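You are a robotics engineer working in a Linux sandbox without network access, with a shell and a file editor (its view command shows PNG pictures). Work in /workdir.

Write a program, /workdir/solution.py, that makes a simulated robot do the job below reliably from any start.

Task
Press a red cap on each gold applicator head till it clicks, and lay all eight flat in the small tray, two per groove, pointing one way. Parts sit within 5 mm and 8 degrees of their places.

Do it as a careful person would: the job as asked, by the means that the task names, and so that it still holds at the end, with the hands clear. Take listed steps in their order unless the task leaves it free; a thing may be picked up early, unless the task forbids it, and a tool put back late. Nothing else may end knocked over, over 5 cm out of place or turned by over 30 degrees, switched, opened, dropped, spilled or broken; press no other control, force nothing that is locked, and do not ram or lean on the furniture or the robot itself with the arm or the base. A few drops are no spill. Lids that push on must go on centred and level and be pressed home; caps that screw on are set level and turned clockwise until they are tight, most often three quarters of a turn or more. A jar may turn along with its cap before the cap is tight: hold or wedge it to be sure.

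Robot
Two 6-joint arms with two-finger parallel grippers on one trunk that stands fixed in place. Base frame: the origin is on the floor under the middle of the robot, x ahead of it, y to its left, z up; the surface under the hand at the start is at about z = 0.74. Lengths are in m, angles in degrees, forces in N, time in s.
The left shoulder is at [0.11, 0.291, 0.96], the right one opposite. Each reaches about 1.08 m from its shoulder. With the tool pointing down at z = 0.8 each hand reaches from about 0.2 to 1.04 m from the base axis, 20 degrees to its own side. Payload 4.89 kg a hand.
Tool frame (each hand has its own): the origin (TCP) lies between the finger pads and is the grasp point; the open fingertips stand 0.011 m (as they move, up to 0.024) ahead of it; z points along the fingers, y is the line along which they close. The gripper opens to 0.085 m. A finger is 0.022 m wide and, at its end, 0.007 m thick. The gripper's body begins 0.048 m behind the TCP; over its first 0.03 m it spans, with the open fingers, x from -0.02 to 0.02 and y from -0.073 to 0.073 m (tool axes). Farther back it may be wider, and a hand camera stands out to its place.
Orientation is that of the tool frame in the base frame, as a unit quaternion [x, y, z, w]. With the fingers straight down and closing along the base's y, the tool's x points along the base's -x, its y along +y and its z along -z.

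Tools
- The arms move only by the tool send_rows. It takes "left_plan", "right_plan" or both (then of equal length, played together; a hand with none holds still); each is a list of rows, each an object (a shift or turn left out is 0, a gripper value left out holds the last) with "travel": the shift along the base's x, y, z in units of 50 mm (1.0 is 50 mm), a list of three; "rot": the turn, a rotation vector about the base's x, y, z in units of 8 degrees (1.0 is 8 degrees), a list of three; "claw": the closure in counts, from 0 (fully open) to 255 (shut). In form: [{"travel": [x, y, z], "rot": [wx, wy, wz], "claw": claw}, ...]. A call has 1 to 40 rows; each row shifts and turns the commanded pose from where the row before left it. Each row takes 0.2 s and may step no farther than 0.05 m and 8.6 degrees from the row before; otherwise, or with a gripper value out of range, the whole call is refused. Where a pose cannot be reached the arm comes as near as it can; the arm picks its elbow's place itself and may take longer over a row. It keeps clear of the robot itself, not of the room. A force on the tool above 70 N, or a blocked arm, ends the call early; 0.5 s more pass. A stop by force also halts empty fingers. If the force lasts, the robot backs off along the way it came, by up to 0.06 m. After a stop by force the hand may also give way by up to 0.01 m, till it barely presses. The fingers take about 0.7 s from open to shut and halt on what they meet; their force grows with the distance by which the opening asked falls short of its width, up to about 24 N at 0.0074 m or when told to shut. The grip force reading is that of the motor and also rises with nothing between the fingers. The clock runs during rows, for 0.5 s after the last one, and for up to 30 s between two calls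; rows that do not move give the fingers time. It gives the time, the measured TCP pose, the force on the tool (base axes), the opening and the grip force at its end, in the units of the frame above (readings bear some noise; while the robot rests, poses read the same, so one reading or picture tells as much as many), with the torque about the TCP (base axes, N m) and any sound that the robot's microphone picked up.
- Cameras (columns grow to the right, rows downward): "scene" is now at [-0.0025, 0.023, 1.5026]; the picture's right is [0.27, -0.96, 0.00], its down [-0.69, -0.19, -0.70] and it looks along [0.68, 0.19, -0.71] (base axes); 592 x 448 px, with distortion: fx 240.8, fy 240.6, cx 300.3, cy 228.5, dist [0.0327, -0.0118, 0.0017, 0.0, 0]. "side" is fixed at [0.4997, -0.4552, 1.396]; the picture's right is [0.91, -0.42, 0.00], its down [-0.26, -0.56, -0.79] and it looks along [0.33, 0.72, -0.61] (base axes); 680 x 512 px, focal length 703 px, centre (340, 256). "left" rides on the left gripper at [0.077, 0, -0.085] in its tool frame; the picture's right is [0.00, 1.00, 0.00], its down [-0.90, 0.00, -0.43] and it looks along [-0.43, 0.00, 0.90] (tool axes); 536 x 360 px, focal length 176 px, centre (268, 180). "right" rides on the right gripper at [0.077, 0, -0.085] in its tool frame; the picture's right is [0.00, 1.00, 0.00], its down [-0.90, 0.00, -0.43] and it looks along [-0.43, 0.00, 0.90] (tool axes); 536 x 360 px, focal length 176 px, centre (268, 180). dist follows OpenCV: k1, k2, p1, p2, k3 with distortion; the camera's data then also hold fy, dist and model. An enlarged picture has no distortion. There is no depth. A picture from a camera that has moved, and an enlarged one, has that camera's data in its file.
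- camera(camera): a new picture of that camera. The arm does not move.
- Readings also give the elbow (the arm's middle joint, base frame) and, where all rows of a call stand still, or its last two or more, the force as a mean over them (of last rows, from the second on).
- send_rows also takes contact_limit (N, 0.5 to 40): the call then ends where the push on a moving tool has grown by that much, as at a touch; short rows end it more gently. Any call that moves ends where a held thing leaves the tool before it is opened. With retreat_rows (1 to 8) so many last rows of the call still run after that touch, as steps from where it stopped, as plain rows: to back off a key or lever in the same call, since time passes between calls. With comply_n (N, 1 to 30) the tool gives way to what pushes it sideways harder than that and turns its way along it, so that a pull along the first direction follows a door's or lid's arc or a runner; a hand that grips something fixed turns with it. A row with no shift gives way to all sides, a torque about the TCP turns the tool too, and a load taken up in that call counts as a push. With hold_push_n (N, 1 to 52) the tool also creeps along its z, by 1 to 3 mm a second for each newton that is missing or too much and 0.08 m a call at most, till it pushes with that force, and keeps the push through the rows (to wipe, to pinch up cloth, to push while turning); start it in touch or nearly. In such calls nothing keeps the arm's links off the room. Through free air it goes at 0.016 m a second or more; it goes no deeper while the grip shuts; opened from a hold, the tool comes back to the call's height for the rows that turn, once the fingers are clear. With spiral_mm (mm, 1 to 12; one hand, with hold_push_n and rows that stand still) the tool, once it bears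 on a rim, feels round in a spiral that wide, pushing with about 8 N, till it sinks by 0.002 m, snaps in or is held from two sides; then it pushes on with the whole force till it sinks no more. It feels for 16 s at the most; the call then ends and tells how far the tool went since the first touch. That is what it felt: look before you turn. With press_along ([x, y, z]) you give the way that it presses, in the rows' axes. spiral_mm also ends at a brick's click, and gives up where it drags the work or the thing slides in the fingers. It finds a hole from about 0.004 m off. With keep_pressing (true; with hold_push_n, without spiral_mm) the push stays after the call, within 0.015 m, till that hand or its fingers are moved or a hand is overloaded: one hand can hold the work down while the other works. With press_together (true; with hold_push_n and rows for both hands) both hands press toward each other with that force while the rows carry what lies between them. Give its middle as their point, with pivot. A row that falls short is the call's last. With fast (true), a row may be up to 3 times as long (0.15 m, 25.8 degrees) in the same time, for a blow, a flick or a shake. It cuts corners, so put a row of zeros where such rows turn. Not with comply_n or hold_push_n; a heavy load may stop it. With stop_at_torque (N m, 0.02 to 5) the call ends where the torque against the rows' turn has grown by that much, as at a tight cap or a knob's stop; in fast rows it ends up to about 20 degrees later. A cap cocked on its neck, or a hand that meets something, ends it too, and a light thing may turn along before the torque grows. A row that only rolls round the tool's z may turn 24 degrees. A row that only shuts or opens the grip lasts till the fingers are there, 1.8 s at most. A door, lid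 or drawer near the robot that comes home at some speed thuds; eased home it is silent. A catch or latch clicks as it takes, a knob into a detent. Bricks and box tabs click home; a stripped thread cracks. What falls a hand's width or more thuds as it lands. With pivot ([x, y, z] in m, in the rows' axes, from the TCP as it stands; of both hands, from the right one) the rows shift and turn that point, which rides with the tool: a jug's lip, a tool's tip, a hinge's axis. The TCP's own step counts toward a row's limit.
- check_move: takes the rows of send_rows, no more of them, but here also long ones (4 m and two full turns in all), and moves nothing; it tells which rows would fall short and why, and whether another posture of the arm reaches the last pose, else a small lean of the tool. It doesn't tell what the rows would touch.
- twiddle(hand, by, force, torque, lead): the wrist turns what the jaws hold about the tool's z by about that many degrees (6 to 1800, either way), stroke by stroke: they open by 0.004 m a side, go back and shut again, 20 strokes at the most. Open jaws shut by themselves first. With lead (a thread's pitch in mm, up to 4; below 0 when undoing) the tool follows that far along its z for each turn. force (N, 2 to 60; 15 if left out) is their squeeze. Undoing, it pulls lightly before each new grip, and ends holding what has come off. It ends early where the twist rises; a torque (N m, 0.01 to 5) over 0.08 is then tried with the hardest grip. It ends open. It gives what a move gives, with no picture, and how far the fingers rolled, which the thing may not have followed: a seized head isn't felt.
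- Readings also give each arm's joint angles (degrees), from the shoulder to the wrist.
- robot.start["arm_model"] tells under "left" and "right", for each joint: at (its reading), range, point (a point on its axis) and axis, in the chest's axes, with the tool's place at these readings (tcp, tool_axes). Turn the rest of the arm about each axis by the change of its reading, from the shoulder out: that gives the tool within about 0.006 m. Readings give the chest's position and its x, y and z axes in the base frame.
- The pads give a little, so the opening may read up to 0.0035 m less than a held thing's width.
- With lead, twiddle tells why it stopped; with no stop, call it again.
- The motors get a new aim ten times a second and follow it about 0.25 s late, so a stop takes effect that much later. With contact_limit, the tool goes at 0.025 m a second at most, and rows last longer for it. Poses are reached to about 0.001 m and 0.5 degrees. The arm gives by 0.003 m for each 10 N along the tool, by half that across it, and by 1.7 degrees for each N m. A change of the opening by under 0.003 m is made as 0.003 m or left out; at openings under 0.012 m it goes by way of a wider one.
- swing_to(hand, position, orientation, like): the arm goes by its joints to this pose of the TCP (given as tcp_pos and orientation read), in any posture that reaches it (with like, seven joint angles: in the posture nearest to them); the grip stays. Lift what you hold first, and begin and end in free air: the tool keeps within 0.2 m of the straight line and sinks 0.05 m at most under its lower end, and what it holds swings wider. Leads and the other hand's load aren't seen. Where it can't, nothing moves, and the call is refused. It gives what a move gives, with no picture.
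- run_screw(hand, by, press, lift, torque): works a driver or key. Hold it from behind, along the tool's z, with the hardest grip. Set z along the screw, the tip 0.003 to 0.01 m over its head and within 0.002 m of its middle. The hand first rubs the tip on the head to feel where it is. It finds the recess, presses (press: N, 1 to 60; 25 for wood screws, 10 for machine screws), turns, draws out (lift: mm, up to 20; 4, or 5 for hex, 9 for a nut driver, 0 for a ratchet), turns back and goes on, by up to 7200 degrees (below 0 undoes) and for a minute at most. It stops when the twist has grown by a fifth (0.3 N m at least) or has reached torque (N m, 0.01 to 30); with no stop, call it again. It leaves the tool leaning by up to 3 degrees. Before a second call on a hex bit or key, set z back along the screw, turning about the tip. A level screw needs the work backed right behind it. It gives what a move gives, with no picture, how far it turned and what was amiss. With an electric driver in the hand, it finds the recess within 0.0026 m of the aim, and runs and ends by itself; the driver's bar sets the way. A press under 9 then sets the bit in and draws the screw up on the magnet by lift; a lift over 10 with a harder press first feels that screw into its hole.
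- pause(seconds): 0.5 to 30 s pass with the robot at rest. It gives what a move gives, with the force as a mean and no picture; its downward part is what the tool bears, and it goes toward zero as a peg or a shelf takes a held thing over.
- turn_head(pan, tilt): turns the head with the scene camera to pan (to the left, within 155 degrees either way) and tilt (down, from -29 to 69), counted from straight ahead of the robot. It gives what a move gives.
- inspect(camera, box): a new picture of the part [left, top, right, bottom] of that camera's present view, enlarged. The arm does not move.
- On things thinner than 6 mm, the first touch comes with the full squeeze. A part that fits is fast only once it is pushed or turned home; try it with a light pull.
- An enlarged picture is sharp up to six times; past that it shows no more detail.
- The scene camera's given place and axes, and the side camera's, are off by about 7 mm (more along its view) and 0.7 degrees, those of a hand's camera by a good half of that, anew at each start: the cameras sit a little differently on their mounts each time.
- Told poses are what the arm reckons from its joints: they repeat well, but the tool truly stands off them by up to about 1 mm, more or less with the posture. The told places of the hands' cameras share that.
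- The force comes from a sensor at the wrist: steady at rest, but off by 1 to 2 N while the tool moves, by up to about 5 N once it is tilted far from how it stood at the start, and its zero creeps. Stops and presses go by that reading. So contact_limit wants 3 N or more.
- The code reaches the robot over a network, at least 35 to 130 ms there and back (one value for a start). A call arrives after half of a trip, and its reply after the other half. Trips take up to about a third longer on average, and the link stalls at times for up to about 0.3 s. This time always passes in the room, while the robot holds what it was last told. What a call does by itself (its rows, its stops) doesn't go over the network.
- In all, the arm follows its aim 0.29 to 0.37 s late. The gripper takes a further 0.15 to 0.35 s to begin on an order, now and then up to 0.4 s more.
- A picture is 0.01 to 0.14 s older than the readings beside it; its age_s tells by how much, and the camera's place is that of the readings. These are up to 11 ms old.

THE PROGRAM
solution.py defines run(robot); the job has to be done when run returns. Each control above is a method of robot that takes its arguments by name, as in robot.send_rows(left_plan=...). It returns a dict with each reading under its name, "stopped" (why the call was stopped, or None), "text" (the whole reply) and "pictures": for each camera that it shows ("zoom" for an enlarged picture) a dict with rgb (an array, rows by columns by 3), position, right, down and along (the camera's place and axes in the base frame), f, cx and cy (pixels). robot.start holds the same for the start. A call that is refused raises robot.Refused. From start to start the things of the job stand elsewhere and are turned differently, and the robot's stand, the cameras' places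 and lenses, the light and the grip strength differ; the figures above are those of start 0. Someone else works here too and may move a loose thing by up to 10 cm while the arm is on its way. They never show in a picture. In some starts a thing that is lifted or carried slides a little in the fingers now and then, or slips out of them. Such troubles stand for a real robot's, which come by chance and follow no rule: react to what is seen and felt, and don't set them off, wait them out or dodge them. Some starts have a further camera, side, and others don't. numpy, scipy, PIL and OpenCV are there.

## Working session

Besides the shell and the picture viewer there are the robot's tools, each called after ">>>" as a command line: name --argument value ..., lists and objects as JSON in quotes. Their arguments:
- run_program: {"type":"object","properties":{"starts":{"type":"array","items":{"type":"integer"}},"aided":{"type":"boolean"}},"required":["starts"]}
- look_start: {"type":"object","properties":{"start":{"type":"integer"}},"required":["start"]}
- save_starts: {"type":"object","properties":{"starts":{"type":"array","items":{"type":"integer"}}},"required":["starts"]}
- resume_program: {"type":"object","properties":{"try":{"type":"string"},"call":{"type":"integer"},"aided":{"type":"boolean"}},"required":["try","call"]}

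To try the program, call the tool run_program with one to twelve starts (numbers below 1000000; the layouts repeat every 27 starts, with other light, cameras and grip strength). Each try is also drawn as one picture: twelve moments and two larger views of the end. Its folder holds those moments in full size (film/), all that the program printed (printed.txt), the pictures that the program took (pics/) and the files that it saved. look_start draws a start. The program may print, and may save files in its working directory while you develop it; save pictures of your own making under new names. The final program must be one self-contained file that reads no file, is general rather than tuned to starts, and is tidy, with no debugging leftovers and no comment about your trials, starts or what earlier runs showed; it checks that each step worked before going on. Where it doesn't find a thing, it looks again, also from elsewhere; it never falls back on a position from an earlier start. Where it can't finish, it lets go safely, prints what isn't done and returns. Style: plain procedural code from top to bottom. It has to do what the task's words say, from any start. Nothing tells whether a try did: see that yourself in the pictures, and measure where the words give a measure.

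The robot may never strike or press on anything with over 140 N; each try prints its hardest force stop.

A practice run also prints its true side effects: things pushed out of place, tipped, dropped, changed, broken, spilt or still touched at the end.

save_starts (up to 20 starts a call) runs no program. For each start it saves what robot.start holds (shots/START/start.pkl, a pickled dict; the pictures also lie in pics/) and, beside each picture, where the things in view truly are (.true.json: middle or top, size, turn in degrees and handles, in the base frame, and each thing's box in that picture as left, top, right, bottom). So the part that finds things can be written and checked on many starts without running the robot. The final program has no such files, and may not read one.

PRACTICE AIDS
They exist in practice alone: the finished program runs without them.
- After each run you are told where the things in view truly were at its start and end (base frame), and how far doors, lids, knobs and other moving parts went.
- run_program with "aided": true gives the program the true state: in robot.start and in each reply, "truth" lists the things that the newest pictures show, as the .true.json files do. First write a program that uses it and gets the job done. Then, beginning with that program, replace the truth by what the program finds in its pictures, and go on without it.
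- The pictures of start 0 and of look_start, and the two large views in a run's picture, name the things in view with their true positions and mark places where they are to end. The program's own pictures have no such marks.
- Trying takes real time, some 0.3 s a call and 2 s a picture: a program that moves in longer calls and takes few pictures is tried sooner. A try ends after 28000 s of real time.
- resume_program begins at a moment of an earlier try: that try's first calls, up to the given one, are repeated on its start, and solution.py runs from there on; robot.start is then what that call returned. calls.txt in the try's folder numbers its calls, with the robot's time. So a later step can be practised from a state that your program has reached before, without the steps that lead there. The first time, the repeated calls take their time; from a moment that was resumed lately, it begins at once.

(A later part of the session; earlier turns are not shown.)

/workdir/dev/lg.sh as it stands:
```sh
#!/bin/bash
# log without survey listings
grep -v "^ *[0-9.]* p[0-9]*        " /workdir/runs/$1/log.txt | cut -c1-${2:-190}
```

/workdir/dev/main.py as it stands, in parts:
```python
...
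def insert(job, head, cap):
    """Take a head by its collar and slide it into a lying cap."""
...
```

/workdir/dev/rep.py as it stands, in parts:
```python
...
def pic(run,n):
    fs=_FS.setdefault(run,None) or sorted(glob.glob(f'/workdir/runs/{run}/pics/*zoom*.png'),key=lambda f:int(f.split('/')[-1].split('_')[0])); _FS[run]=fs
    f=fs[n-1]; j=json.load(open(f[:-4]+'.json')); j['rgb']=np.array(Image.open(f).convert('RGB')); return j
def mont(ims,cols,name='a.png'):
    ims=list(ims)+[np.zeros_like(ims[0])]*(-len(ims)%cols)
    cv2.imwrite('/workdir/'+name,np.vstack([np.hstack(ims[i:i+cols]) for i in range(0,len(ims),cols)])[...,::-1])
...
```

```bash
cd /workdir; bash dev/lg.sh 024_start521 200 | grep -n "FAULT\|!!\|SURVEY\|astray" | head -80
```

```text
5:  56.4 p020 SURVEY tray[745.4 280.7 740.8] yaw 0.3 up 1.00 out 0.0 err 0.12 wall [ -1.3 100. ] 0.725 {'head': 8, 'cap': 8, 'pair': 0} cpu 10.0
21:  93.9 p023 FAULT drop head at [ 5.4 47.3 44.1] yaw 77
22:  99.9 p023 !! in send : the part slipped out of the fingers
23: 116.2 p035 SURVEY tray[745.1 281.5 740.8] yaw 0.5 up 1.00 out 0.0 err 0.17 wall [ -0.8 100. ] 0.731 {'head': 8, 'cap': 8, 'pair': 0} cpu 4.8
24: 116.2 p035 MOVE_ASIDE head[747.4 321.4 761.6] yaw 82.3 up 0.99 out 0.0 err 0.11 astray
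25: 125.2 p037   examine head[748.2 322.2 761. ] yaw 82.5 up 0.99 out 0.0 err 0.32 astray moved [ 0.8  0.8 -0.6] 3.3   TRUE-est [-0.2 -1.2  0. ] dyaw -1.5 tilt 99 (est 98)
28: 134.1 p037 !! in straddle : the fingers met something on the way down
29: 147.5 p049 SURVEY tray[745.6 281.5 740.8] yaw 0.5 up 1.00 out 0.0 err 0.14 wall [  0. 100.] 0.736 {'head': 8, 'cap': 8, 'pair': 0} cpu 5.0
30: 147.5 p049 MOVE_ASIDE head[747.4 321.4 761.6] yaw 82.5 up 0.99 out 0.0 err 0.13 astray
31: 155.8 p051   examine head[748.3 322.4 761.3] yaw 82.4 up 0.99 out 0.0 err 0.40 astray moved [ 0.9  1.  -0.3] 4.3   TRUE-est [-0.3 -1.4 -0.3] dyaw -1.4 tilt 99 (est 99)
38: 191.9 p063 SURVEY tray[745.3 281.9 740.8] yaw 0.6 up 1.00 out 0.0 err 0.13 wall [  0. 100.] 0.736 {'head': 8, 'cap': 8, 'pair': 0} cpu 4.6
142: 439.0 p090 FAULT drop pair at [-48.4  17.8  44.1] yaw 76
143: 445.4 p090 !! in send : the part slipped out of the fingers
144: 460.2 p100 SURVEY tray[745.3 283.2 740.8] yaw 0.7 up 1.00 out 0.0 err 0.13 wall [ -0.7 100. ] 0.732 {'head': 5, 'cap': 5, 'pair': 3} cpu 7.0
145: 460.2 p100 MOVE_ASIDE pair[688.8 298.8 763.8] yaw 89.2 up 1.00 out 0.4 err 0.22 astray
146: 468.3 p102   examine pair[688.7 299.5 763.5] yaw 90.6 up 0.97 out 0.3 err 0.09 astray moved [-0.1  0.7 -0.3] 13.6   TRUE-est [ 0.3 -1.6  0.6] dyaw -0.6 tilt 90 (est 92)
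150: 488.1 p102 FAULT drop pair at [-50.3 -10.7  44.5] yaw 80
151: 494.1 p102 !! in send : the part slipped out of the fingers
152: 511.2 p112 SURVEY tray[745.3 282.8 740.8] yaw 0.7 up 1.00 out 0.0 err 0.14 wall [  0. 100.] 0.736 {'head': 5, 'cap': 5, 'pair': 3} cpu 8.0
153: 511.2 p112 MOVE_ASIDE pair[691.5 269.5 763.8] yaw 88.9 up 1.00 out 0.0 err 0.21 astray
154: 519.2 p114   examine pair[692.2 270.4 763.3] yaw 90.0 up 1.00 out 0.0 err 0.26 astray moved [ 0.7  0.9 -0.5] 3.2   TRUE-est [-0.2 -1.4 -0.5] dyaw -0.0 tilt 90 (est 87)
161: 563.5 p125 SURVEY tray[745.3 283.  740.8] yaw 0.8 up 1.00 out 0.0 err 0.13 wall [  0. 100.] 0.736 {'head': 5, 'cap': 5, 'pair': 3} cpu 4.7
185: 614.1 p132 FAULT drop head at [ 76.1 -30.8  43.9] yaw -76
186: 620.1 p132 !! in send : the part slipped out of the fingers
187: 634.0 p141 SURVEY tray[745.5 283.  740.8] yaw 0.7 up 1.00 out 0.0 err 0.13 wall [  0. 100.] 0.736 {'head': 5, 'cap': 6, 'pair': 2} cpu 6.1
188: 634.0 p141 MOVE_ASIDE head[806.5 261.1 768.6] yaw -84.2 up 0.99 out 0.0 err 0.84 astray
189: 641.2 p143   examine head[803.4 262.1 761.6] yaw -85.0 up 0.99 out 0.0 err 0.80 astray moved [-3.2  0.9 -7. ] 0.8   TRUE-est [-1.4 -1.1 -0.6] dyaw 1.0 tilt 99 (est 99)
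192: 652.8 p143 !! in straddle : the fingers met something on the way down
193: 665.3 p152 SURVEY tray[745.2 282.9 740.8] yaw 0.8 up 1.00 out 0.0 err 0.12 wall [ -0.9 100. ] 0.729 {'head': 5, 'cap': 6, 'pair': 2} cpu 4.2
194: 665.3 p152 MOVE_ASIDE head[806.6 262.1 761.6] yaw -84.8 up 0.99 out 0.0 err 0.80 astray
195: 674.1 p154   examine head[803.7 262.1 761.6] yaw -85.4 up 0.99 out 0.0 err 0.82 astray moved [-2.9  0.1  0. ] 0.6   TRUE-est [-1.7 -1.1 -0.6] dyaw 1.4 tilt 99 (est 99)
199: 686.7 p154 !! in send : the part slipped out of the fingers
200: 699.7 p163 SURVEY tray[744.7 288.6 740.8] yaw 2.5 up 1.00 out 0.0 err 0.13 wall [  0. 100.] 0.736 {'head': 5, 'cap': 6, 'pair': 2} cpu 4.2
201: 699.7 p163 MOVE_ASIDE head[813.4 271.6 766.8] yaw -1.4 up 0.00 out 0.0 err 1.22 astray
202: 708.0 p165   examine head[800.7 259.  761.3] yaw -86.1 up 0.95 out 0.0 err 0.21 astray moved [-12.7 -12.6  -5.5] 111.1   TRUE-est [ 0.3 -2.  -0.3] dyaw 0.1 tilt 99 (est 100)
205: 717.5 p165 !! in straddle : the fingers met something on the way down
206: 731.1 p174 SURVEY tray[744.3 289.4 740.8] yaw 2.6 up 1.00 out 0.0 err 0.13 wall [  0. 100.] 0.736 {'head': 5, 'cap': 6, 'pair': 2} cpu 4.0
207: 731.1 p174 MOVE_ASIDE head[813.6 272.2 773.8] yaw 0.4 up 0.00 out 0.0 err 1.34 astray
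208: 739.4 p176   examine head[800.1 259.2 762. ] yaw -86.4 up 0.94 out 0.0 err 0.26 astray moved [-13.4 -12.9 -11.8] 117.2   TRUE-est [-0.1 -1.2 -1. ] dyaw 0.4 tilt 99 (est 96)
215: 772.0 p185 SURVEY tray[744.2 289.3 740.8] yaw 2.5 up 1.00 out 0.0 err 0.12 wall [  0. 100.] 0.736 {'head': 6, 'cap': 6, 'pair': 2} cpu 4.2
216: 772.0 p185 MOVE_ASIDE head[826.3 292.9 765.8] yaw 89.4 up 0.00 out 0.0 err 0.25 astray
217: 779.8 p187   examine head[825.  309.4 751.7] yaw 92.1 up 1.00 out 0.0 err 0.06 astray moved [ -1.3  16.5 -14.1] 93.7   TRUE-est [-1.  13.6  0.3] dyaw -0.1 tilt 90 (est 94)
222: 790.8 p187 !! in take : the grip on a head failed
223: 806.5 p196 SURVEY tray[743.4 289.4 740.8] yaw 2.6 up 1.00 out 0.0 err 0.14 wall [ -1.2 100. ] 0.726 {'head': 6, 'cap': 6, 'pair': 2} cpu 4.2
224: 806.5 p196 MOVE_ASIDE head[825.3 309.6 750.6] yaw 87.2 up 0.99 out 0.0 err 0.17 astray
225: 814.4 p198   examine head[824.3 309.7 752.6] yaw 92.3 up 1.00 out 0.0 err 0.05 astray moved [-1.1  0.   2. ] 8.9   TRUE-est [-0.3 13.3 -0.6] dyaw -0.3 tilt 90 (est 91)
230: 825.4 p198 !! in take : the grip on a head failed
231: 841.3 p207 SURVEY tray[743.6 289.2 740.8] yaw 2.5 up 1.00 out 0.0 err 0.12 wall [  0. 100.] 0.736 {'head': 6, 'cap': 6, 'pair': 2} cpu 4.4
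232: 841.3 p207 MOVE_ASIDE head[825.9 309.2 750.6] yaw 86.1 up 0.99 out 0.0 err 0.19 astray
233: 849.2 p209   examine head[825.5 273.3 755. ] yaw -88.6 up 1.00 out 0.0 err 0.11 astray moved [ -0.4 -36.    4.4] 174.7   TRUE-est [ 0.5 -2.3 -3. ] dyaw 0.6 tilt 90 (est 85)
238: 860.6 p209 !! in take : the grip on a head failed
239: 876.6 p218 SURVEY tray[743.7 289.3 740.8] yaw 2.6 up 1.00 out 0.0 err 0.13 wall [  0. 100.] 0.736 {'head': 6, 'cap': 6, 'pair': 2} cpu 4.7
240: 876.6 p218 MOVE_ASIDE head[825.8 309.3 750.6] yaw 86.6 up 0.99 out 0.0 err 0.18 astray
241: 884.5 p220   examine head[824.7 309.2 752. ] yaw 91.5 up 1.00 out 0.0 err 0.08 astray moved [-1.  -0.1  1.4] 6.5   TRUE-est [-0.7 12.8 -0. ] dyaw 0.5 tilt 90 (est 94)
246: 895.9 p220 !! in take : the grip on a head failed
247: 911.7 p229 SURVEY tray[743.2 289.3 740.8] yaw 2.2 up 1.00 out 0.0 err 0.13 wall [  0. 100.] 0.736 {'head': 6, 'cap': 6, 'pair': 2} cpu 4.3
248: 911.7 p229 MOVE_ASIDE head[825.3 308.8 750.6] yaw 86.6 up 0.99 out 0.0 err 0.19 astray
249: 919.5 p231   examine head[824.7 309.2 752.4] yaw 91.5 up 1.00 out 0.0 err 0.06 astray moved [-0.6  0.4  1.8] 8.3   TRUE-est [-0.7 12.8 -0.4] dyaw 0.5 tilt 90 (est 92)
254: 931.0 p231 !! in take : the grip on a head failed
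255: 947.0 p240 SURVEY tray[743.6 289.6 740.8] yaw 2.2 up 1.00 out 0.0 err 0.12 wall [  0. 100.] 0.736 {'head': 6, 'cap': 6, 'pair': 2} cpu 4.5
279:1012.8 p246 FAULT drop pair at [ 74.5 -17.8  45.6] yaw 98
280:1018.8 p246 !! in send : the part slipped out of the fingers
281:1037.9 p253 SURVEY tray[743.6 289.4 740.8] yaw 2.2 up 1.00 out 0.0 err 0.14 wall [  0. 100.] 0.736 {'head': 5, 'cap': 5, 'pair': 3} cpu 8.4
282:1037.9 p253 MOVE_ASIDE head[840.4 280.3 761.6] yaw -10.0 up 0.99 out 0.0 err 0.10 astray
283:1047.9 p255   examine head[825.4 285.8 767.1] yaw -119.7 up -0.06 out 0.0 err 0.14 astray moved [-15.    5.5   5.5] 155.4   TRUE-est [  0.6 -14.8 -15.1] dyaw 31.7 tilt 90 (est 8)
286:1057.6 p255 !! in straddle : the fingers met something on the way down
287:1074.7 p262 SURVEY tray[744.  289.4 740.8] yaw 2.2 up 1.00 out 0.0 err 0.14 wall [ -1.1 100. ] 0.726 {'head': 5, 'cap': 5, 'pair': 3} cpu 8.4
288:1074.7 p262 MOVE_ASIDE pair[802.1 271.7 763.8] yaw 93.7 up 1.00 out 0.0 err 0.30 astray
289:1082.6 p264   examine pair[802.2 271.6 765.3] yaw 92.5 up 0.96 out 0.0 err 0.18 astray moved [ 0.2 -0.   1.4] 15.3   TRUE-est [-0.  -1.6 -1.3] dyaw -0.5 tilt 90 (est 90)
296:1125.5 p273 SURVEY tray[743.8 289.1 740.8] yaw 2.2 up 1.00 out 0.0 err 0.13 wall [  0. 100.] 0.736 {'head': 5, 'cap': 5, 'pair': 3} cpu 4.5
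457:1503.2 p321 SURVEY tray[744.  291.3 740.8] yaw 2.0 up 1.00 out 0.0 err 0.14 wall [  0. 100.] 0.736 {'head': 1, 'cap': 1, 'pair': 7} cpu 2.3
458:1523.8 p328 SURVEY tray[744.1 291.3 740.8] yaw 2.0 up 1.00 out 0.0 err 0.13 wall [ -1. 100.] 0.727 {'head': 1, 'cap': 1, 'pair': 7} cpu 3.1
459:1545.2 p335 SURVEY tray[744.1 291.2 740.8] yaw 2.0 up 1.00 out 0.0 err 0.13 wall [  0. 100.] 0.736 {'head': 1, 'cap': 1, 'pair': 7} cpu 3.2
```

```bash
cd /workdir; bash dev/lg.sh 024_start522 200 | grep -n "FAULT\|!!\|SURVEY\|astray" | head -60; bash dev/lg.sh 024_start522 200 | tail -120 | cut -c1-170
```

```text
5:  57.4 p020 SURVEY tray[855.5 218.7 739.5] yaw -15.2 up 1.00 out 0.0 err 0.25 wall [  1.1 100. ] 0.699 {'head': 8, 'cap': 8, 'pair': 0} cpu 10.3
57: 174.4 p033 FAULT drop head at [-49.1 -38.7  43. ] yaw 37
58: 180.4 p033 !! in send : the part slipped out of the fingers
59: 198.0 p043 SURVEY tray[856.  219.3 739.5] yaw -14.8 up 1.00 out 0.0 err 0.23 wall [  0. 100.] 0.684 {'head': 7, 'cap': 7, 'pair': 1} cpu 4.5
60: 198.0 p043 MOVE_ASIDE head[798.6 185.8 760.3] yaw 98.6 up 0.99 out 0.0 err 0.61 astray
61: 210.4 p045   examine head[799.9 185.6 760.7] yaw 93.4 up 0.96 out 0.0 err 0.22 astray moved [ 1.3 -0.2  0.4] 13.3   TRUE-est [ 1.1 -0.6  1.3] dyaw 1.6 tilt 99 (est 100)
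68: 246.5 p055 SURVEY tray[855.8 219.2 739.5] yaw -14.8 up 1.00 out 0.0 err 0.27 wall [  0.7 100. ] 0.694 {'head': 7, 'cap': 7, 'pair': 1} cpu 4.3
92: 307.5 p061 FAULT drop pair at [35.3 37.  43.6] yaw -6
93: 313.5 p061 !! in send : the part slipped out of the fingers
94: 330.2 p071 SURVEY tray[856.  219.3 739.5] yaw -14.8 up 1.00 out 0.0 err 0.25 wall [ -0.9 100. ] 0.678 {'head': 6, 'cap': 6, 'pair': 2} cpu 7.1
95: 330.2 p071 MOVE_ASIDE pair[902.5 247.8 762.5] yaw -24.2 up 1.00 out 2.3 err 0.53 astray
96: 340.8 p073   examine pair[902.2 245.2 769.5] yaw -20.3 up 0.96 out 0.0 err 0.21 astray moved [-0.3 -2.7  7. ] 16.2   TRUE-est [ 2.2  0.2 -0.4] dyaw 0.3 tilt 105 (est 105)
100: 356.1 p073 FAULT drop pair at [10.1 42.1 43.7] yaw 50
101: 362.2 p073 !! in send : the part slipped out of the fingers
102: 378.1 p083 SURVEY tray[855.8 219.3 739.5] yaw -14.8 up 1.00 out 0.0 err 0.22 wall [ -0.8 100. ] 0.679 {'head': 6, 'cap': 6, 'pair': 2} cpu 7.9
103: 378.1 p083 MOVE_ASIDE pair[872.  269.9 762.5] yaw 74.9 up 1.00 out 0.9 err 0.34 astray
104: 387.0 p085   examine pair[872.6 269.2 764. ] yaw 74.3 up 0.98 out 0.0 err 0.35 astray moved [ 0.6 -0.7  1.5] 11.2   TRUE-est [ 1.3 -0.  -0. ] dyaw -0.3 tilt 90 (est 89)
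111: 431.9 p095 SURVEY tray[855.9 219.3 739.5] yaw -14.8 up 1.00 out 0.0 err 0.24 wall [  0. 100.] 0.684 {'head': 6, 'cap': 6, 'pair': 2} cpu 4.4
195: 642.7 p117 FAULT drop pair at [-3.9 25.3 43.2] yaw 82
196: 648.8 p117 !! in send : the part slipped out of the fingers
197: 663.0 p125 SURVEY tray[855.7 219.6 739.5] yaw -14.6 up 1.00 out 0.0 err 0.25 wall [  0. 100.] 0.684 {'head': 4, 'cap': 4, 'pair': 4} cpu 6.1
198: 663.0 p125 MOVE_ASIDE pair[862.  241.8 762.5] yaw 75.5 up 1.00 out 0.3 err 0.23 astray
199: 671.9 p127   examine pair[862.8 241.5 763. ] yaw 75.0 up 1.00 out 0.0 err 0.17 astray moved [ 0.8 -0.4  0.5] 0.6   TRUE-est [ 2.2 -0.3 -0.1] dyaw -0.0 tilt 90 (est 90)
206: 717.9 p135 SURVEY tray[855.8 219.8 739.5] yaw -14.6 up 1.00 out 0.0 err 0.24 wall [  0.7 100. ] 0.693 {'head': 4, 'cap': 4, 'pair': 4} cpu 4.1
218: 747.5 p137 FAULT drop pair at [46.2 23.7 44.2] yaw 82
219: 753.9 p137 !! in send : the part slipped out of the fingers
220: 769.6 p145 SURVEY tray[855.9 219.8 739.5] yaw -14.6 up 1.00 out 0.0 err 0.24 wall [  0.8 100. ] 0.695 {'head': 4, 'cap': 4, 'pair': 4} cpu 7.5
227: 780.0 p146 !! in take : the grip on a pair failed
228: 791.4 p154 SURVEY tray[854.8 220.  739.5] yaw -14.6 up 1.00 out 0.0 err 0.23 wall [  0. 100.] 0.684 {'head': 4, 'cap': 4, 'pair': 4} cpu 3.1
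235: 803.1 p155 !! in take : the grip on a pair failed
236: 814.5 p163 SURVEY tray[854.  220.3 739.5] yaw -14.4 up 1.00 out 0.0 err 0.24 wall [  0.8 100. ] 0.695 {'head': 4, 'cap': 4, 'pair': 4} cpu 3.1
241: 824.5 p164 !! in send : stopped in row 1 (left hand): the held thing left the tool; the commanded pose is now the measured one
242: 836.3 p172 SURVEY tray[851.8 220.8 739.5] yaw -14.4 up 1.00 out 0.0 err 0.22 wall [  0.8 100. ] 0.695 {'head': 4, 'cap': 4, 'pair': 4} cpu 3.2
249: 847.6 p173 !! in take : the grip on a pair failed
250: 859.2 p181 SURVEY tray[851.5 220.7 739.5] yaw -14.3 up 1.00 out 0.0 err 0.22 wall [  0. 100.] 0.688 {'head': 4, 'cap': 4, 'pair': 4} cpu 3.2
257: 870.4 p182 !! in take : the grip on a pair failed
258: 881.9 p190 SURVEY tray[849.8 220.9 739.5] yaw -14.3 up 1.00 out 0.0 err 0.25 wall [ -1. 100.] 0.678 {'head': 4, 'cap': 4, 'pair': 4} cpu 3.2
263: 904.3 p192 !! in straddle : the fingers met something on the way down
264: 917.5 p200 SURVEY tray[849.8 221.3 739.5] yaw -14.3 up 1.00 out 0.0 err 0.25 wall [ -0.7 100. ] 0.680 {'head': 4, 'cap': 4, 'pair': 4} cpu 3.1
269: 927.1 p201 !! in straddle : the fingers met something on the way down
270: 939.6 p209 SURVEY tray[849.9 221.2 739.5] yaw -14.3 up 1.00 out 0.0 err 0.23 wall [ -0.8 100. ] 0.679 {'head': 4, 'cap': 4, 'pair': 4} cpu 3.0
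277: 950.4 p210 !! in take : the grip on a pair failed
278: 962.2 p218 SURVEY tray[849.1 221.2 739.5] yaw -14.2 up 1.00 out 0.0 err 0.26 wall [ -1.1 100. ] 0.677 {'head': 4, 'cap': 4, 'pair': 4} cpu 3.1
285: 973.2 p219 !! in take : the grip on a pair failed
286: 984.7 p227 SURVEY tray[848.2 221.6 739.5] yaw -14.2 up 1.00 out 0.0 err 0.27 wall [  1.1 100. ] 0.699 {'head': 4, 'cap': 4, 'pair': 4} cpu 3.0
291: 994.1 p228 !! in straddle : the fingers met something on the way down
292:1006.9 p236 SURVEY tray[848.4 221.6 739.5] yaw -14.2 up 1.00 out 0.0 err 0.26 wall [ -0.7 100. ] 0.679 {'head': 4, 'cap': 4, 'pair': 4} cpu 3.0
439:1350.5 p280 SURVEY tray[848.5 221.4 739.5] yaw -14.9 up 1.00 out 0.0 err 0.24 wall [  0. 100.] 0.684 {'head': 0, 'cap': 0, 'pair': 8} cpu 2.0
440:1369.8 p287 SURVEY tray[848.5 221.4 739.5] yaw -14.9 up 1.00 out 0.0 err 0.28 wall [ -0.8 100. ] 0.679 {'head': 0, 'cap': 0, 'pair': 8} cpu 2.6
441:1388.6 p294 SURVEY tray[848.1 221.6 739.5] yaw -14.9 up 1.00 out 0.0 err 0.24 wall [  0.8 100. ] 0.695 {'head': 0, 'cap': 0, 'pair': 8} cpu 2.7
1079.0 p243   grasp cost 6.0 open 56.0 lean [ 0. -0.] roll -12 room 72 q7 -12.2
1082.0 p243    descend missing 0.4 err [-0.5  0.6  0.4] F [0.6, -0.9, 0.4]
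1084.2 p243    gap asked 36.5 got 42.5 force 42.0
1093.4 p243    descend missing 2.6 err [ 0.2 -0.1  2.6] F [0.0, -1.3, 0.0]
1095.0 p243    gap asked 54.5 got 54.0 force 0.0
1095.0 p243   put cap[808.  360.  748.5] yaw -14.4 up 1.00 out 0.0 err 0.24
1095.0 p243 LAY pair[891.9 381.4 748.5] yaw -76.3 up 1.00 out 0.0 err 0.12 table
1097.4 p244   examine pair[891.2 382.4 748.5] yaw -76.1 up 1.00 out 0.0 err 0.12 table moved [-0.7  1.   0. ] 0.3   TRUE-est [ 1.9 -0.5  0.5] dyaw 0.1 tilt 90 (est 90)
1097.4 p244   grasp cost 0.0 open 45.0 lean [ 0. -0.] roll 97 room 65 q7 97.1
1101.1 p244    descend missing 0.5 err [ 0.2 -0.   0.5] F [0.1, -1.5, -0.2]
1102.7 p244    gap asked 25.5 got 30.7 force 33.5
1105.4 p245   tray tray[849.1 221.5 739.5] yaw -14.4 up 1.00 out 0.0 err 0.21 moved [ 0.7 -0.1  0. ] 0.19  TRUE-est [1.9 0.5 7.5] dyaw 0.4 tilt 0 (est 90)
1105.4 p246   hold pair slide [ 0.7 -1.2  0. ] turn [ 0.  0. -0.] errs [0.13, 0.11]  TRUE-est [1.4 0.4 1. ] dyaw 0.2 tilt 90 (est 90)
1109.3 p246    descend missing 0.3 err [0.4 0.3 0.3] F [0.0, -0.8, -0.1]
1110.7 p246    gap asked 38.7 got 37.9 force 0.2
1112.2 p247   examine pair[816.4 202.7 751.5] yaw -104.3 up 1.00 out 0.0 err 0.10 placed moved [ 0. -0.  0.] 0.1   TRUE-est [ 1.6 -0.9  0.5] dyaw 0.3 tilt 90 (est 90)
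1112.2 p247 CHECK_CAP cap[808.  360.  748.5] yaw -14.4 up 1.00 out 0.0 err 0.24 table
1115.9 p248   examine cap[807.  360.3 748.5] yaw -14.0 up 1.00 out 0.0 err 0.08 table moved [-1.   0.3  0. ] 0.4 mouth  TRUE-est [2.  0.7 0.5] dyaw -0.0 tilt 90 (est 90)
1115.9 p248 INSERT head[771.9  65.4 746.3] yaw -86.2 up 0.99 out 0.0 err 0.22 table
1119.9 p249   examine head[772.   64.8 746.3] yaw -86.0 up 0.99 out 0.0 err 0.14 table moved [ 0.1 -0.6  0. ] 0.2   TRUE-est [2.  0.2 0.7] dyaw 0.0 tilt 99 (est 99)
1119.9 p249   grasp cost 0.4 open 45.0 lean [5.  0.3] roll 111 room 54 q7 111.0
1123.6 p249    descend missing 0.9 err [0.4 0.3 0.9] F [0.2, -1.2, -1.0]
1125.2 p249    gap asked 25.5 got 31.2 force 33.2
1128.9 p250   hold head slide [-0.4  0.4 -0. ] turn [-0. -0.  0.] errs [0.15, 0.1]  TRUE-est [ 1.2 -0.5  0.6] dyaw 0.1 tilt 91 (est 90)
1128.9 p251   examine cap[807.1 360.6 748.5] yaw -14.1 up 1.00 out 0.0 err 0.13 table moved [0.1 0.3 0. ] 0.2 mouth  TRUE-est [1.9 0.4 0.5] dyaw 0.1 tilt 90 (est 90)
1134.4 p251    descend missing 4.5 err [-0.  -0.1  4.5] F [-0.2, -1.2, 0.5]
1139.4 p251    gap asked 41.2 got 40.8 force 0.1
1139.4 p251 SQUEEZE pair[808.9 360.2 748.5] yaw -14.1 up 1.00 out 4.0 err inf table
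1143.4 p252   examine pair[810.4 360.5 748.5] yaw -12.6 up 1.00 out 6.8 err 0.16 table moved [1.5 0.4 0. ] 1.6   TRUE-est [1.3 0.1 0.5] dyaw 0.6 tilt 90 (est 90)
1143.4 p252   grasp cost 0.0 open 70.8 lean [ 0. -0.] roll 72 room 56 q7 70.0
1147.2 p252    descend missing -0.3 err [-0.7  0.3 -0.3] F [-0.1, -1.5, -0.1]
1153.0 p252    send None ['heard: snap']
1153.0 p252    gap asked 0.0 got 50.4 force 42.7
1154.4 p252    gap asked 62.4 got 62.4 force 0.1
1154.4 p252 LAY pair[810.4 360.5 748.5] yaw -12.6 up 1.00 out 0.0 err 0.16 table
1158.6 p253   examine pair[808.6 360.4 748.5] yaw -12.6 up 1.00 out 0.0 err 0.15 table moved [-1.9 -0.1  0. ] 0.0   TRUE-est [1.5 0.4 0.5] dyaw 0.6 tilt 90 (est 90)
1158.6 p253   grasp cost 0.0 open 45.0 lean [ 0. -0.] roll 162 room 22 q7 161.9
1162.3 p253    descend missing -0.5 err [ 0.4  0.4 -0.5] F [-0.4, -1.4, 0.1]
1163.9 p253    gap asked 25.5 got 30.7 force 37.2
1168.0 p254   tray tray[849.3 221.7 739.5] yaw -14.3 up 1.00 out 0.0 err 0.17 moved [0.2 0.2 0. ] 0.05  TRUE-est [1.7 0.3 7.5] dyaw 0.3 tilt 0 (est 90)
1168.0 p255   hold pair slide [ 1.4 -1.   0. ] turn [ 0.  0. -0.] errs [0.16, 0.14]  TRUE-est [ 1.2 -0.3  0.6] dyaw 0.1 tilt 90 (est 90)
1171.9 p255    descend missing 0.1 err [ 0.2 -0.5  0.1] F [-0.4, -0.8, -0.2]
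1173.3 p255    gap asked 38.7 got 38.9 force 0.0
1174.9 p256   examine pair[829.3 252.4 751.5] yaw -104.5 up 1.00 out 0.0 err 0.11 placed moved [-0.3 -1.5  0. ] 0.1   TRUE-est [ 1.7 -0.6  0.5] dyaw 0.5 tilt 90 (est 90)
1174.9 p256 MOVE_ASIDE cap[763.9 216.6 751.5] yaw -104.3 up 1.00 out 0.0 err 0.26 groove
1178.7 p257   examine cap[765.4 216.2 751.5] yaw -104.8 up 1.00 out 0.0 err 0.46 groove moved [ 1.5 -0.4  0. ] 0.5   TRUE-est [13.6 51.8  0.5] dyaw 0.8 tilt 90 (est 90)
1178.7 p257   grasp cost 16.6 open 47.5 lean [1.3 4.8] roll -9 room 77 q7 -9.0
1183.5 p257    descend missing -0.3 err [ 0.6 -0.  -0.3] F [0.7, -2.2, 0.2]
1184.8 p257    gap asked 36.5 got 42.5 force 41.5
1193.2 p257    descend missing 2.3 err [-0.2 -0.2  2.3] F [0.6, -2.1, -0.2]
1194.5 p257    gap asked 54.5 got 54.0 force 0.2
1194.5 p257   put cap[760.   84.  748.5] yaw -44.8 up 1.00 out 0.0 err 0.46
1194.5 p257 CHECK_CAP cap[760.   84.  748.5] yaw -44.8 up 1.00 out 0.0 err 0.46 table
1198.5 p258   examine cap[758.1  83.8 748.5] yaw -45.0 up 1.00 out 0.0 err 0.08 table moved [-1.9 -0.2  0. ] 0.2 mouth  TRUE-est [ 58.9 114.2   3.5] dyaw 30.0 tilt 90 (es
1198.5 p258 INSERT head[800.9  -3.7 746.3] yaw 130.9 up 0.99 out 0.0 err 0.23 table
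1200.4 p259   examine head[801.2  -4.5 746.3] yaw 130.8 up 0.99 out 0.0 err 0.10 table moved [ 0.3 -0.8  0. ] 0.2   TRUE-est [ 1.8 -0.5  0.7] dyaw 0.2 tilt 99 (est 99)
1200.4 p259   grasp cost 0.4 open 45.0 lean [-3.8 -3.3] roll -28 room 54 q7 -28.3
1204.0 p259    descend missing 0.1 err [ 0.9 -0.   0.1] F [-0.4, -0.9, 0.3]
1206.0 p259    gap asked 25.5 got 31.2 force 33.7
1212.5 p260   hold head slide [-2.5 -0.5 -0. ] turn [-0.  0.  0.] errs [0.37, 0.08]  TRUE-est [ 1.6 -0.1  3.2] dyaw 0.2 tilt 90 (est 90)
1212.5 p261   examine cap[758.3  84.2 748.5] yaw -45.0 up 1.00 out 0.0 err 0.09 table moved [0.2 0.4 0. ] 0.0 mouth  TRUE-est [ 58.7 113.8   3.5] dyaw 30.0 tilt 90 (est 9
1218.2 p261    descend missing 2.6 err [1.  0.2 2.6] F [0.5, -0.9, 0.4]
1223.0 p261    gap asked 40.7 got 40.8 force 0.0
1223.0 p261 SQUEEZE pair[759.   83.5 748.5] yaw -45.0 up 1.00 out 4.0 err inf table
1227.2 p262   examine pair[759.5  82.7 748.5] yaw -45.9 up 1.00 out 2.9 err 0.17 table moved [ 0.5 -0.8  0. ] 0.9   TRUE-est [ 53.7 119.2   3.5] dyaw 30.9 tilt 90 (est 90
1227.2 p262   grasp cost 0.0 open 66.9 lean [ 0. -0.] roll 60 room 57 q7 60.9
1231.0 p262    descend missing 1.0 err [-0.  -0.2  1. ] F [0.4, -1.6, 0.0]
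1236.8 p262    send None ['heard: snap']
1236.8 p262    gap asked 0.0 got 50.4 force 42.8
1238.2 p262    gap asked 62.4 got 62.4 force 0.1
1238.2 p262 MOVE_ASIDE cap[777.1 268.5 751.5] yaw -103.9 up 1.00 out 0.0 err 0.26 groove
1241.6 p263   examine cap[778.5 267.8 751.5] yaw -104.9 up 1.00 out 0.0 err 0.33 groove moved [ 1.4 -0.7  0. ] 1.1   TRUE-est [0.5 0.2 0.5] dyaw -0.1 tilt 90 (est 90)
1241.6 p263   grasp cost 6.0 open 56.0 lean [ 0. -0.] roll -13 room 72 q7 -12.4
1244.8 p263    descend missing 0.3 err [-0.6 -0.8  0.3] F [0.3, -1.5, 0.1]
1246.9 p263    gap asked 36.5 got 42.5 force 42.1
1256.1 p263    descend missing 2.9 err [0.6 0.5 2.9] F [0.3, -1.4, 0.1]
1257.4 p263    gap asked 54.5 got 54.0 force 0.1
1257.4 p263   put cap[808.  360.  748.5] yaw -14.7 up 1.00 out 0.0 err 0.33
1257.4 p263 LAY pair[759.5  82.7 748.5] yaw -45.9 up 1.00 out 0.0 err 0.17 table
1260.7 p264   examine pair[758.4  83.7 748.5] yaw -45.8 up 1.00 out 0.0 err 0.17 table moved [-1.1  0.9  0. ] 0.1   TRUE-est [ 55.8 117.2   3.5] dyaw 30.8 tilt 90 (est 90
1260.7 p264   grasp cost 0.0 open 45.0 lean [ 0. -0.] roll 150 room 57 q7 149.8
1264.3 p264    descend missing -0.4 err [ 0.2 -0.4 -0.4] F [0.2, -1.5, 0.0]
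1266.3 p264    gap asked 25.5 got 30.7 force 33.3
1269.7 p265   tray tray[849.1 220.6 739.5] yaw -14.9 up 1.00 out 0.0 err 0.31 moved [-0.2 -1.1  0. ] 0.54  TRUE-est [1.9 0.4 7.5] dyaw -0.1 tilt 0 (est 90)
1269.7 p266   hold pair slide [ 2. -1.  0.] turn [ 0.  0. -0.] errs [0.14, 0.14]  TRUE-est [ 55.1 -13.3 -31.5] dyaw -0.6 tilt 90 (est 90)
1273.5 p266    descend missing -0.5 err [-0.4 -0.5 -0.5] F [0.5, -1.9, 0.2]
1274.9 p266    gap asked 38.7 got 37.9 force 0.0
1276.4 p267   examine pair[764.2 216.5 751.5] yaw -104.8 up 1.00 out 0.0 err 0.08 placed moved [0.1 0.5 0. ] 0.0   TRUE-est [ 53.8 -14.6   0.5] dyaw -0.2 tilt 90 (est 90)
1276.4 p267 CHECK_CAP cap[808.  360.  748.5] yaw -14.7 up 1.00 out 0.0 err 0.33 table
1280.2 p268   examine cap[807.3 361.4 748.5] yaw -14.5 up 1.00 out 0.0 err 0.10 table moved [-0.7  1.4  0. ] 0.2 mouth  TRUE-est [ 1.7 -0.4  0.5] dyaw -0.5 tilt 90 (est 9
1280.2 p268 INSERT head[886.7  16.4 746.3] yaw -58.0 up 0.99 out 0.0 err 0.21 table
1285.0 p269   examine head[887.   15.1 746.3] yaw -57.8 up 0.99 out 0.0 err 0.14 table moved [ 0.3 -1.3  0. ] 0.1   TRUE-est [ 2.  -0.1  0.7] dyaw -0.2 tilt 99 (est 99)
1285.0 p269   grasp cost 1.7 open 45.0 lean [-4.2 -2.7] roll 138 room 40 q7 138.7
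1288.7 p269    descend missing 0.2 err [0.1 0.4 0.2] F [-0.2, -0.9, 0.3]
1290.3 p269    gap asked 25.5 got 31.2 force 32.8
1294.1 p270   hold head slide [-0.1 -0.4  0. ] turn [-0. -0. -0.] errs [0.12, 0.11]  TRUE-est [1.1 0.4 0.7] dyaw -0.1 tilt 90 (est 90)
1294.1 p271   examine cap[807.1 361.4 748.5] yaw -14.7 up 1.00 out 0.0 err 0.07 table moved [-0.2  0.   0. ] 0.2 mouth  TRUE-est [ 1.9 -0.4  0.5] dyaw -0.3 tilt 90 (est 9
1299.5 p271    descend missing 4.7 err [-0.1 -0.3  4.7] F [0.2, -0.6, 0.6]
1304.4 p271    gap asked 41.2 got 40.8 force 0.1
1304.4 p271 SQUEEZE pair[808.4 361.1 748.5] yaw -14.7 up 1.00 out 4.0 err inf table
1308.6 p272   examine pair[810.2 361.8 748.5] yaw -14.3 up 1.00 out 6.8 err 0.16 table moved [1.8 0.7 0. ] 0.4   TRUE-est [1.7 0.  0.5] dyaw 0.3 tilt 90 (est 90)
1308.6 p272   grasp cost 0.0 open 70.8 lean [ 0. -0.] roll 70 room 56 q7 69.5
1312.5 p272    descend missing -0.2 err [ 0.4  0.  -0.2] F [0.6, -1.9, 0.2]
1318.2 p272    send None ['heard: snap']
1318.2 p272    gap asked 0.0 got 50.4 force 42.3
1319.7 p272    gap asked 62.4 got 62.4 force 0.0
1319.7 p272 LAY pair[810.2 361.8 748.5] yaw -14.3 up 1.00 out 0.0 err 0.16 table
1323.9 p273   examine pair[809.5 361.1 748.5] yaw -14.3 up 1.00 out 0.0 err 0.13 table moved [-0.7 -0.7  0. ] 0.0   TRUE-est [ 1.7 -0.1  0.5] dyaw 0.3 tilt 90 (est 90)
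1323.9 p273   grasp cost 0.0 open 45.0 lean [ 0. -0.] roll 160 room 27 q7 159.7
1327.5 p273    descend missing 0.4 err [-0.5 -0.   0.4] F [0.0, -1.0, 0.4]
1329.1 p273    gap asked 25.5 got 30.7 force 36.9
1333.3 p274   tray tray[848.8 220.7 739.5] yaw -14.8 up 1.00 out 0.0 err 0.10 moved [-0.3  0.1  0. ] 0.03  TRUE-est [2.2 0.3 7.5] dyaw -0.2 tilt 0 (est 90)
1333.3 p275   hold pair slide [ 0.9 -1.4  0. ] turn [0. 0. 0.] errs [0.15, 0.14]  TRUE-est [1.5 0.  0.8] dyaw 0.1 tilt 90 (est 90)
1337.1 p275    descend missing 0.6 err [-0.3  0.3  0.6] F [0.1, -1.6, -0.4]
1338.5 p275    gap asked 38.7 got 37.9 force 0.1
1340.0 p276   examine pair[777.8 267.4 751.5] yaw -105.0 up 1.00 out 0.0 err 0.07 placed moved [0.5 0.3 0. ] 0.1   TRUE-est [ 1.2 -0.5  0.5] dyaw -0.0 tilt 90 (est 90)
1350.5 p280 SURVEY tray[848.5 221.4 739.5] yaw -14.9 up 1.00 out 0.0 err 0.24 wall [  0. 100.] 0.684 {'head': 0, 'cap': 0, 'pair': 8} cpu 2.0
1369.8 p287 SURVEY tray[848.5 221.4 739.5] yaw -14.9 up 1.00 out 0.0 err 0.28 wall [ -0.8 100. ] 0.679 {'head': 0, 'cap': 0, 'pair': 8} cpu 2.6
1388.6 p294 SURVEY tray[848.1 221.6 739.5] yaw -14.9 up 1.00 out 0.0 err 0.24 wall [  0.8 100. ] 0.695 {'head': 0, 'cap': 0, 'pair': 8} cpu 2.7
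1388.6 p294 real 1290 cpu 151
```

```bash
cd /workdir; bash dev/lg.sh 024_start522 170 | sed -n 218,295p; python3 - <<'E'
import sys; sys.path.insert(0,'dev')
from rep import *
mont([cv2.resize(pic('024_start522',n)['rgb'],(536,360)) for n in (139,146,155,164,173,191,192,201,210)],3)
E
```

```text
 747.5 p137 FAULT drop pair at [46.2 23.7 44.2] yaw 82
 753.9 p137 !! in send : the part slipped out of the fingers
 769.6 p145 SURVEY tray[855.9 219.8 739.5] yaw -14.6 up 1.00 out 0.0 err 0.24 wall [  0.8 100. ] 0.695 {'head': 4, 'cap': 4, 'pair': 4} cpu 7.5
 769.6 p145 MOVE_ASIDE pair[876.1 190.  751.5] yaw -104.6 up 1.00 out 4.6 err 0.20 groove
 773.7 p146   examine pair[876.7 189.4 751.5] yaw -104.7 up 1.00 out 6.4 err 0.20 groove moved [ 0.7 -0.5  0. ] 0.1   TRUE-est [ 1.1 -0.5  0.5] dyaw -0.3 tilt 90 (est 90)
 773.7 p146   grasp cost 28.0 open 45.0 lean [ 0. -0.] roll 82 room 74 q7 81.8
 777.2 p146    descend missing 0.2 err [-0.6 -0.3  0.2] F [0.3, -0.8, 0.8]
 778.6 p146    gap asked 25.5 got 25.7 force 0.9
 780.0 p146    gap asked 45.0 got 44.4 force 0.0
 780.0 p146 !! in take : the grip on a pair failed
 791.4 p154 SURVEY tray[854.8 220.  739.5] yaw -14.6 up 1.00 out 0.0 err 0.23 wall [  0. 100.] 0.684 {'head': 4, 'cap': 4, 'pair': 4} cpu 3.1
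 791.4 p154 MOVE_ASIDE pair[886.4 234.3 751.5] yaw 75.6 up 1.00 out 4.5 err 0.23 groove
 796.1 p155   examine pair[886.9 233.5 751.5] yaw 75.5 up 1.00 out 4.9 err 0.30 groove moved [ 0.5 -0.8  0. ] 0.1   TRUE-est [1.5 0.3 0.5] dyaw -0.5 tilt 90 (est 90)
 796.1 p155   grasp cost 28.0 open 45.0 lean [ 0. -0.] roll 79 room 74 q7 79.0
 799.5 p155    descend missing -0.4 err [-0.1  0.3 -0.4] F [0.6, -0.4, -0.2]
 801.1 p155    gap asked 25.5 got 26.4 force 5.4
 803.1 p155    gap asked 45.0 got 45.1 force 0.0
 803.1 p155 !! in take : the grip on a pair failed
 814.5 p163 SURVEY tray[854.  220.3 739.5] yaw -14.4 up 1.00 out 0.0 err 0.24 wall [  0.8 100. ] 0.695 {'head': 4, 'cap': 4, 'pair': 4} cpu 3.1
 814.5 p163 MOVE_ASIDE pair[874.6 191.5 751.5] yaw -104.3 up 1.00 out 6.3 err 0.24 groove
 818.8 p164   examine pair[874.9 190.6 751.5] yaw -104.4 up 1.00 out 6.9 err 0.20 groove moved [ 0.4 -1.   0. ] 0.1   TRUE-est [ 1.9 -0.3  0.5] dyaw 0.4 tilt 90 (est 90)
 818.8 p164   grasp cost 53.0 open 45.0 lean [ 0. -0.] roll 82 room 74 q7 82.1
 822.5 p164    descend missing 0.5 err [-0.  -0.3  0.5] F [0.6, -1.8, 0.2]
 824.5 p164 !! in send : stopped in row 1 (left hand): the held thing left the tool; the commanded pose is now the measured one
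 836.3 p172 SURVEY tray[851.8 220.8 739.5] yaw -14.4 up 1.00 out 0.0 err 0.22 wall [  0.8 100. ] 0.695 {'head': 4, 'cap': 4, 'pair': 4} cpu 3.2
 836.3 p172 MOVE_ASIDE pair[883.4 234.8 751.5] yaw 76.1 up 1.00 out 5.2 err 0.33 groove
 840.6 p173   examine pair[884.  234.1 751.5] yaw 76.4 up 1.00 out 4.7 err 0.38 groove moved [ 0.7 -0.7  0. ] 0.3   TRUE-est [ 1.5 -0.3  0.5] dyaw -0.4 tilt 90 (est 90)
 840.6 p173   grasp cost 53.0 open 45.0 lean [ 0. -0.] roll 80 room 74 q7 79.3
 844.1 p173    descend missing 0.1 err [ 0.5 -0.5  0.1] F [0.1, -0.9, 1.2]
 845.8 p173    gap asked 25.5 got 25.2 force 2.6
 847.6 p173    gap asked 45.0 got 44.9 force 0.1
 847.6 p173 !! in take : the grip on a pair failed
 859.2 p181 SURVEY tray[851.5 220.7 739.5] yaw -14.3 up 1.00 out 0.0 err 0.22 wall [  0. 100.] 0.688 {'head': 4, 'cap': 4, 'pair': 4} cpu 3.2
 859.2 p181 MOVE_ASIDE pair[872.6 191.8 751.5] yaw -103.9 up 1.00 out 6.3 err 0.28 groove
 863.4 p182   examine pair[873.1 191.4 751.5] yaw -103.9 up 1.00 out 6.1 err 0.20 groove moved [ 0.6 -0.4  0. ] 0.0   TRUE-est [ 1.6 -1.5  1.5] dyaw -0.1 tilt 90 (est 90)
 863.4 p182   grasp cost 53.0 open 45.0 lean [ 0. -0.] roll 83 room 74 q7 82.3
 867.0 p182    descend missing -0.5 err [ 0.1  0.2 -0.5] F [0.4, -0.8, 0.1]
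 868.6 p182    gap asked 25.5 got 25.9 force 3.1
 870.4 p182    gap asked 45.0 got 45.1 force 0.0
 870.4 p182 !! in take : the grip on a pair failed
 881.9 p190 SURVEY tray[849.8 220.9 739.5] yaw -14.3 up 1.00 out 0.0 err 0.25 wall [ -1. 100.] 0.678 {'head': 4, 'cap': 4, 'pair': 4} cpu 3.2
 881.9 p190 MOVE_ASIDE pair[881.5 235.3 751.5] yaw 76.4 up 1.00 out 5.7 err 0.34 groove
 892.7 p192   examine pair[882.2 234.1 751.5] yaw 76.6 up 1.00 out 6.3 err 0.60 groove moved [ 0.8 -1.2  0. ] 0.1   TRUE-est [ 1.1 -0.1  0.5] dyaw -0.6 tilt 90 (est 90)
 892.7 p192   grasp cost 57.3 open 70.3 lean [ 0. -0.] roll -10 room 70 q7 80.2
 904.3 p192    descend missing 3.7 err [ 0.6 -0.2  3.9] F [0.4, -0.5, 0.2]
 904.3 p192 !! in straddle : the fingers met something on the way down
 917.5 p200 SURVEY tray[849.8 221.3 739.5] yaw -14.3 up 1.00 out 0.0 err 0.25 wall [ -0.7 100. ] 0.680 {'head': 4, 'cap': 4, 'pair': 4} cpu 3.1
 917.5 p200 MOVE_ASIDE pair[870.5 193.  751.5] yaw -104.3 up 1.00 out 6.8 err 0.26 groove
 922.5 p201   examine pair[871.5 190.9 751.5] yaw -103.5 up 1.00 out 6.5 err 0.52 groove moved [ 1. -2.  0.] 0.8   TRUE-est [1.2 0.1 0.5] dyaw -0.5 tilt 90 (est 90)
 922.5 p201   grasp cost 56.4 open 70.5 lean [ 0. -0.] roll -7 room 70 q7 -7.7
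 927.1 p201    descend missing 2.6 err [ 0.3 -0.   2.8] F [0.2, -1.4, 0.8]
 927.1 p201 !! in straddle : the fingers met something on the way down
 939.6 p209 SURVEY tray[849.9 221.2 739.5] yaw -14.3 up 1.00 out 0.0 err 0.23 wall [ -0.8 100. ] 0.679 {'head': 4, 'cap': 4, 'pair': 4} cpu 3.0
 939.6 p209 MOVE_ASIDE pair[881.5 235.7 751.5] yaw 75.9 up 1.00 out 5.7 err 0.29 groove
 944.0 p210   examine pair[882.3 235.1 751.5] yaw 75.9 up 1.00 out 5.6 err 0.31 groove moved [ 0.9 -0.7  0. ] 0.0   TRUE-est [ 1.  -0.7  0.5] dyaw 0.1 tilt 90 (est 90)
 944.0 p210   grasp cost 78.5 open 45.0 lean [ 0. -0.] roll 79 room 74 q7 79.6
 947.5 p210    descend missing 0.9 err [ 0.2 -0.3  0.9] F [0.2, -0.5, 0.3]
 949.1 p210    gap asked 25.5 got 25.7 force 1.1
 950.4 p210    gap asked 45.0 got 44.4 force 0.0
 950.4 p210 !! in take : the grip on a pair failed
 962.2 p218 SURVEY tray[849.1 221.2 739.5] yaw -14.2 up 1.00 out 0.0 err 0.26 wall [ -1.1 100. ] 0.677 {'head': 4, 'cap': 4, 'pair': 4} cpu 3.1
 962.2 p218 MOVE_ASIDE pair[869.9 193.  751.5] yaw -104.2 up 1.00 out 6.9 err 0.27 groove
 966.4 p219   examine pair[870.3 191.  751.5] yaw -104.2 up 1.00 out 8.3 err 0.23 groove moved [ 0.3 -2.   0. ] 0.0   TRUE-est [1.7 0.9 0.5] dyaw 0.2 tilt 90 (est 90)
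 966.4 p219   grasp cost 78.0 open 45.0 lean [ 0. -0.] roll 82 room 74 q7 82.2
 970.1 p219    descend missing -0.1 err [ 0.3 -0.4 -0.1] F [0.6, -1.2, 0.1]
 971.4 p219    gap asked 25.5 got 24.5 force 3.2
 973.2 p219    gap asked 45.0 got 44.9 force 0.0
 973.2 p219 !! in take : the grip on a pair failed
 984.7 p227 SURVEY tray[848.2 221.6 739.5] yaw -14.2 up 1.00 out 0.0 err 0.27 wall [  1.1 100. ] 0.699 {'head': 4, 'cap': 4, 'pair': 4} cpu 3.0
 984.7 p227 MOVE_ASIDE pair[879.7 236.  751.5] yaw 76.0 up 1.00 out 6.0 err 0.30 groove
 989.7 p228   examine pair[880.9 233.8 751.5] yaw 75.0 up 1.00 out 7.5 err 0.57 groove moved [ 1.2 -2.2  0. ] 0.9   TRUE-est [1.1 0.7 0.5] dyaw 1.0 tilt 90 (est 90)
 989.7 p228   grasp cost 81.4 open 71.5 lean [ 0. -0.] roll -11 room 70 q7 -10.5
 994.1 p228    descend missing 3.2 err [-0.2 -0.2  3.3] F [-0.2, -0.8, 0.9]
 994.1 p228 !! in straddle : the fingers met something on the way down
1006.9 p236 SURVEY tray[848.4 221.6 739.5] yaw -14.2 up 1.00 out 0.0 err 0.26 wall [ -0.7 100. ] 0.679 {'head': 4, 'cap': 4, 'pair': 4} cpu 3.0
1006.9 p236 MOVE_ASIDE cap[815.5 202.1 751.5] yaw -103.9 up 1.00 out 0.0 err 0.16 groove
1011.8 p237   examine cap[817.2 200.9 751.5] yaw -104.2 up 1.00 out 0.0 err 0.41 groove moved [ 1.8 -1.2  0. ] 0.3   TRUE-est [0.8 0.1 0.5] dyaw 0.2 tilt 90 (est 90)
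1011.8 p237   grasp cost 15.4 open 56.0 lean [-1.2 -4.8] roll -8 room 64 q7 -8.1
```

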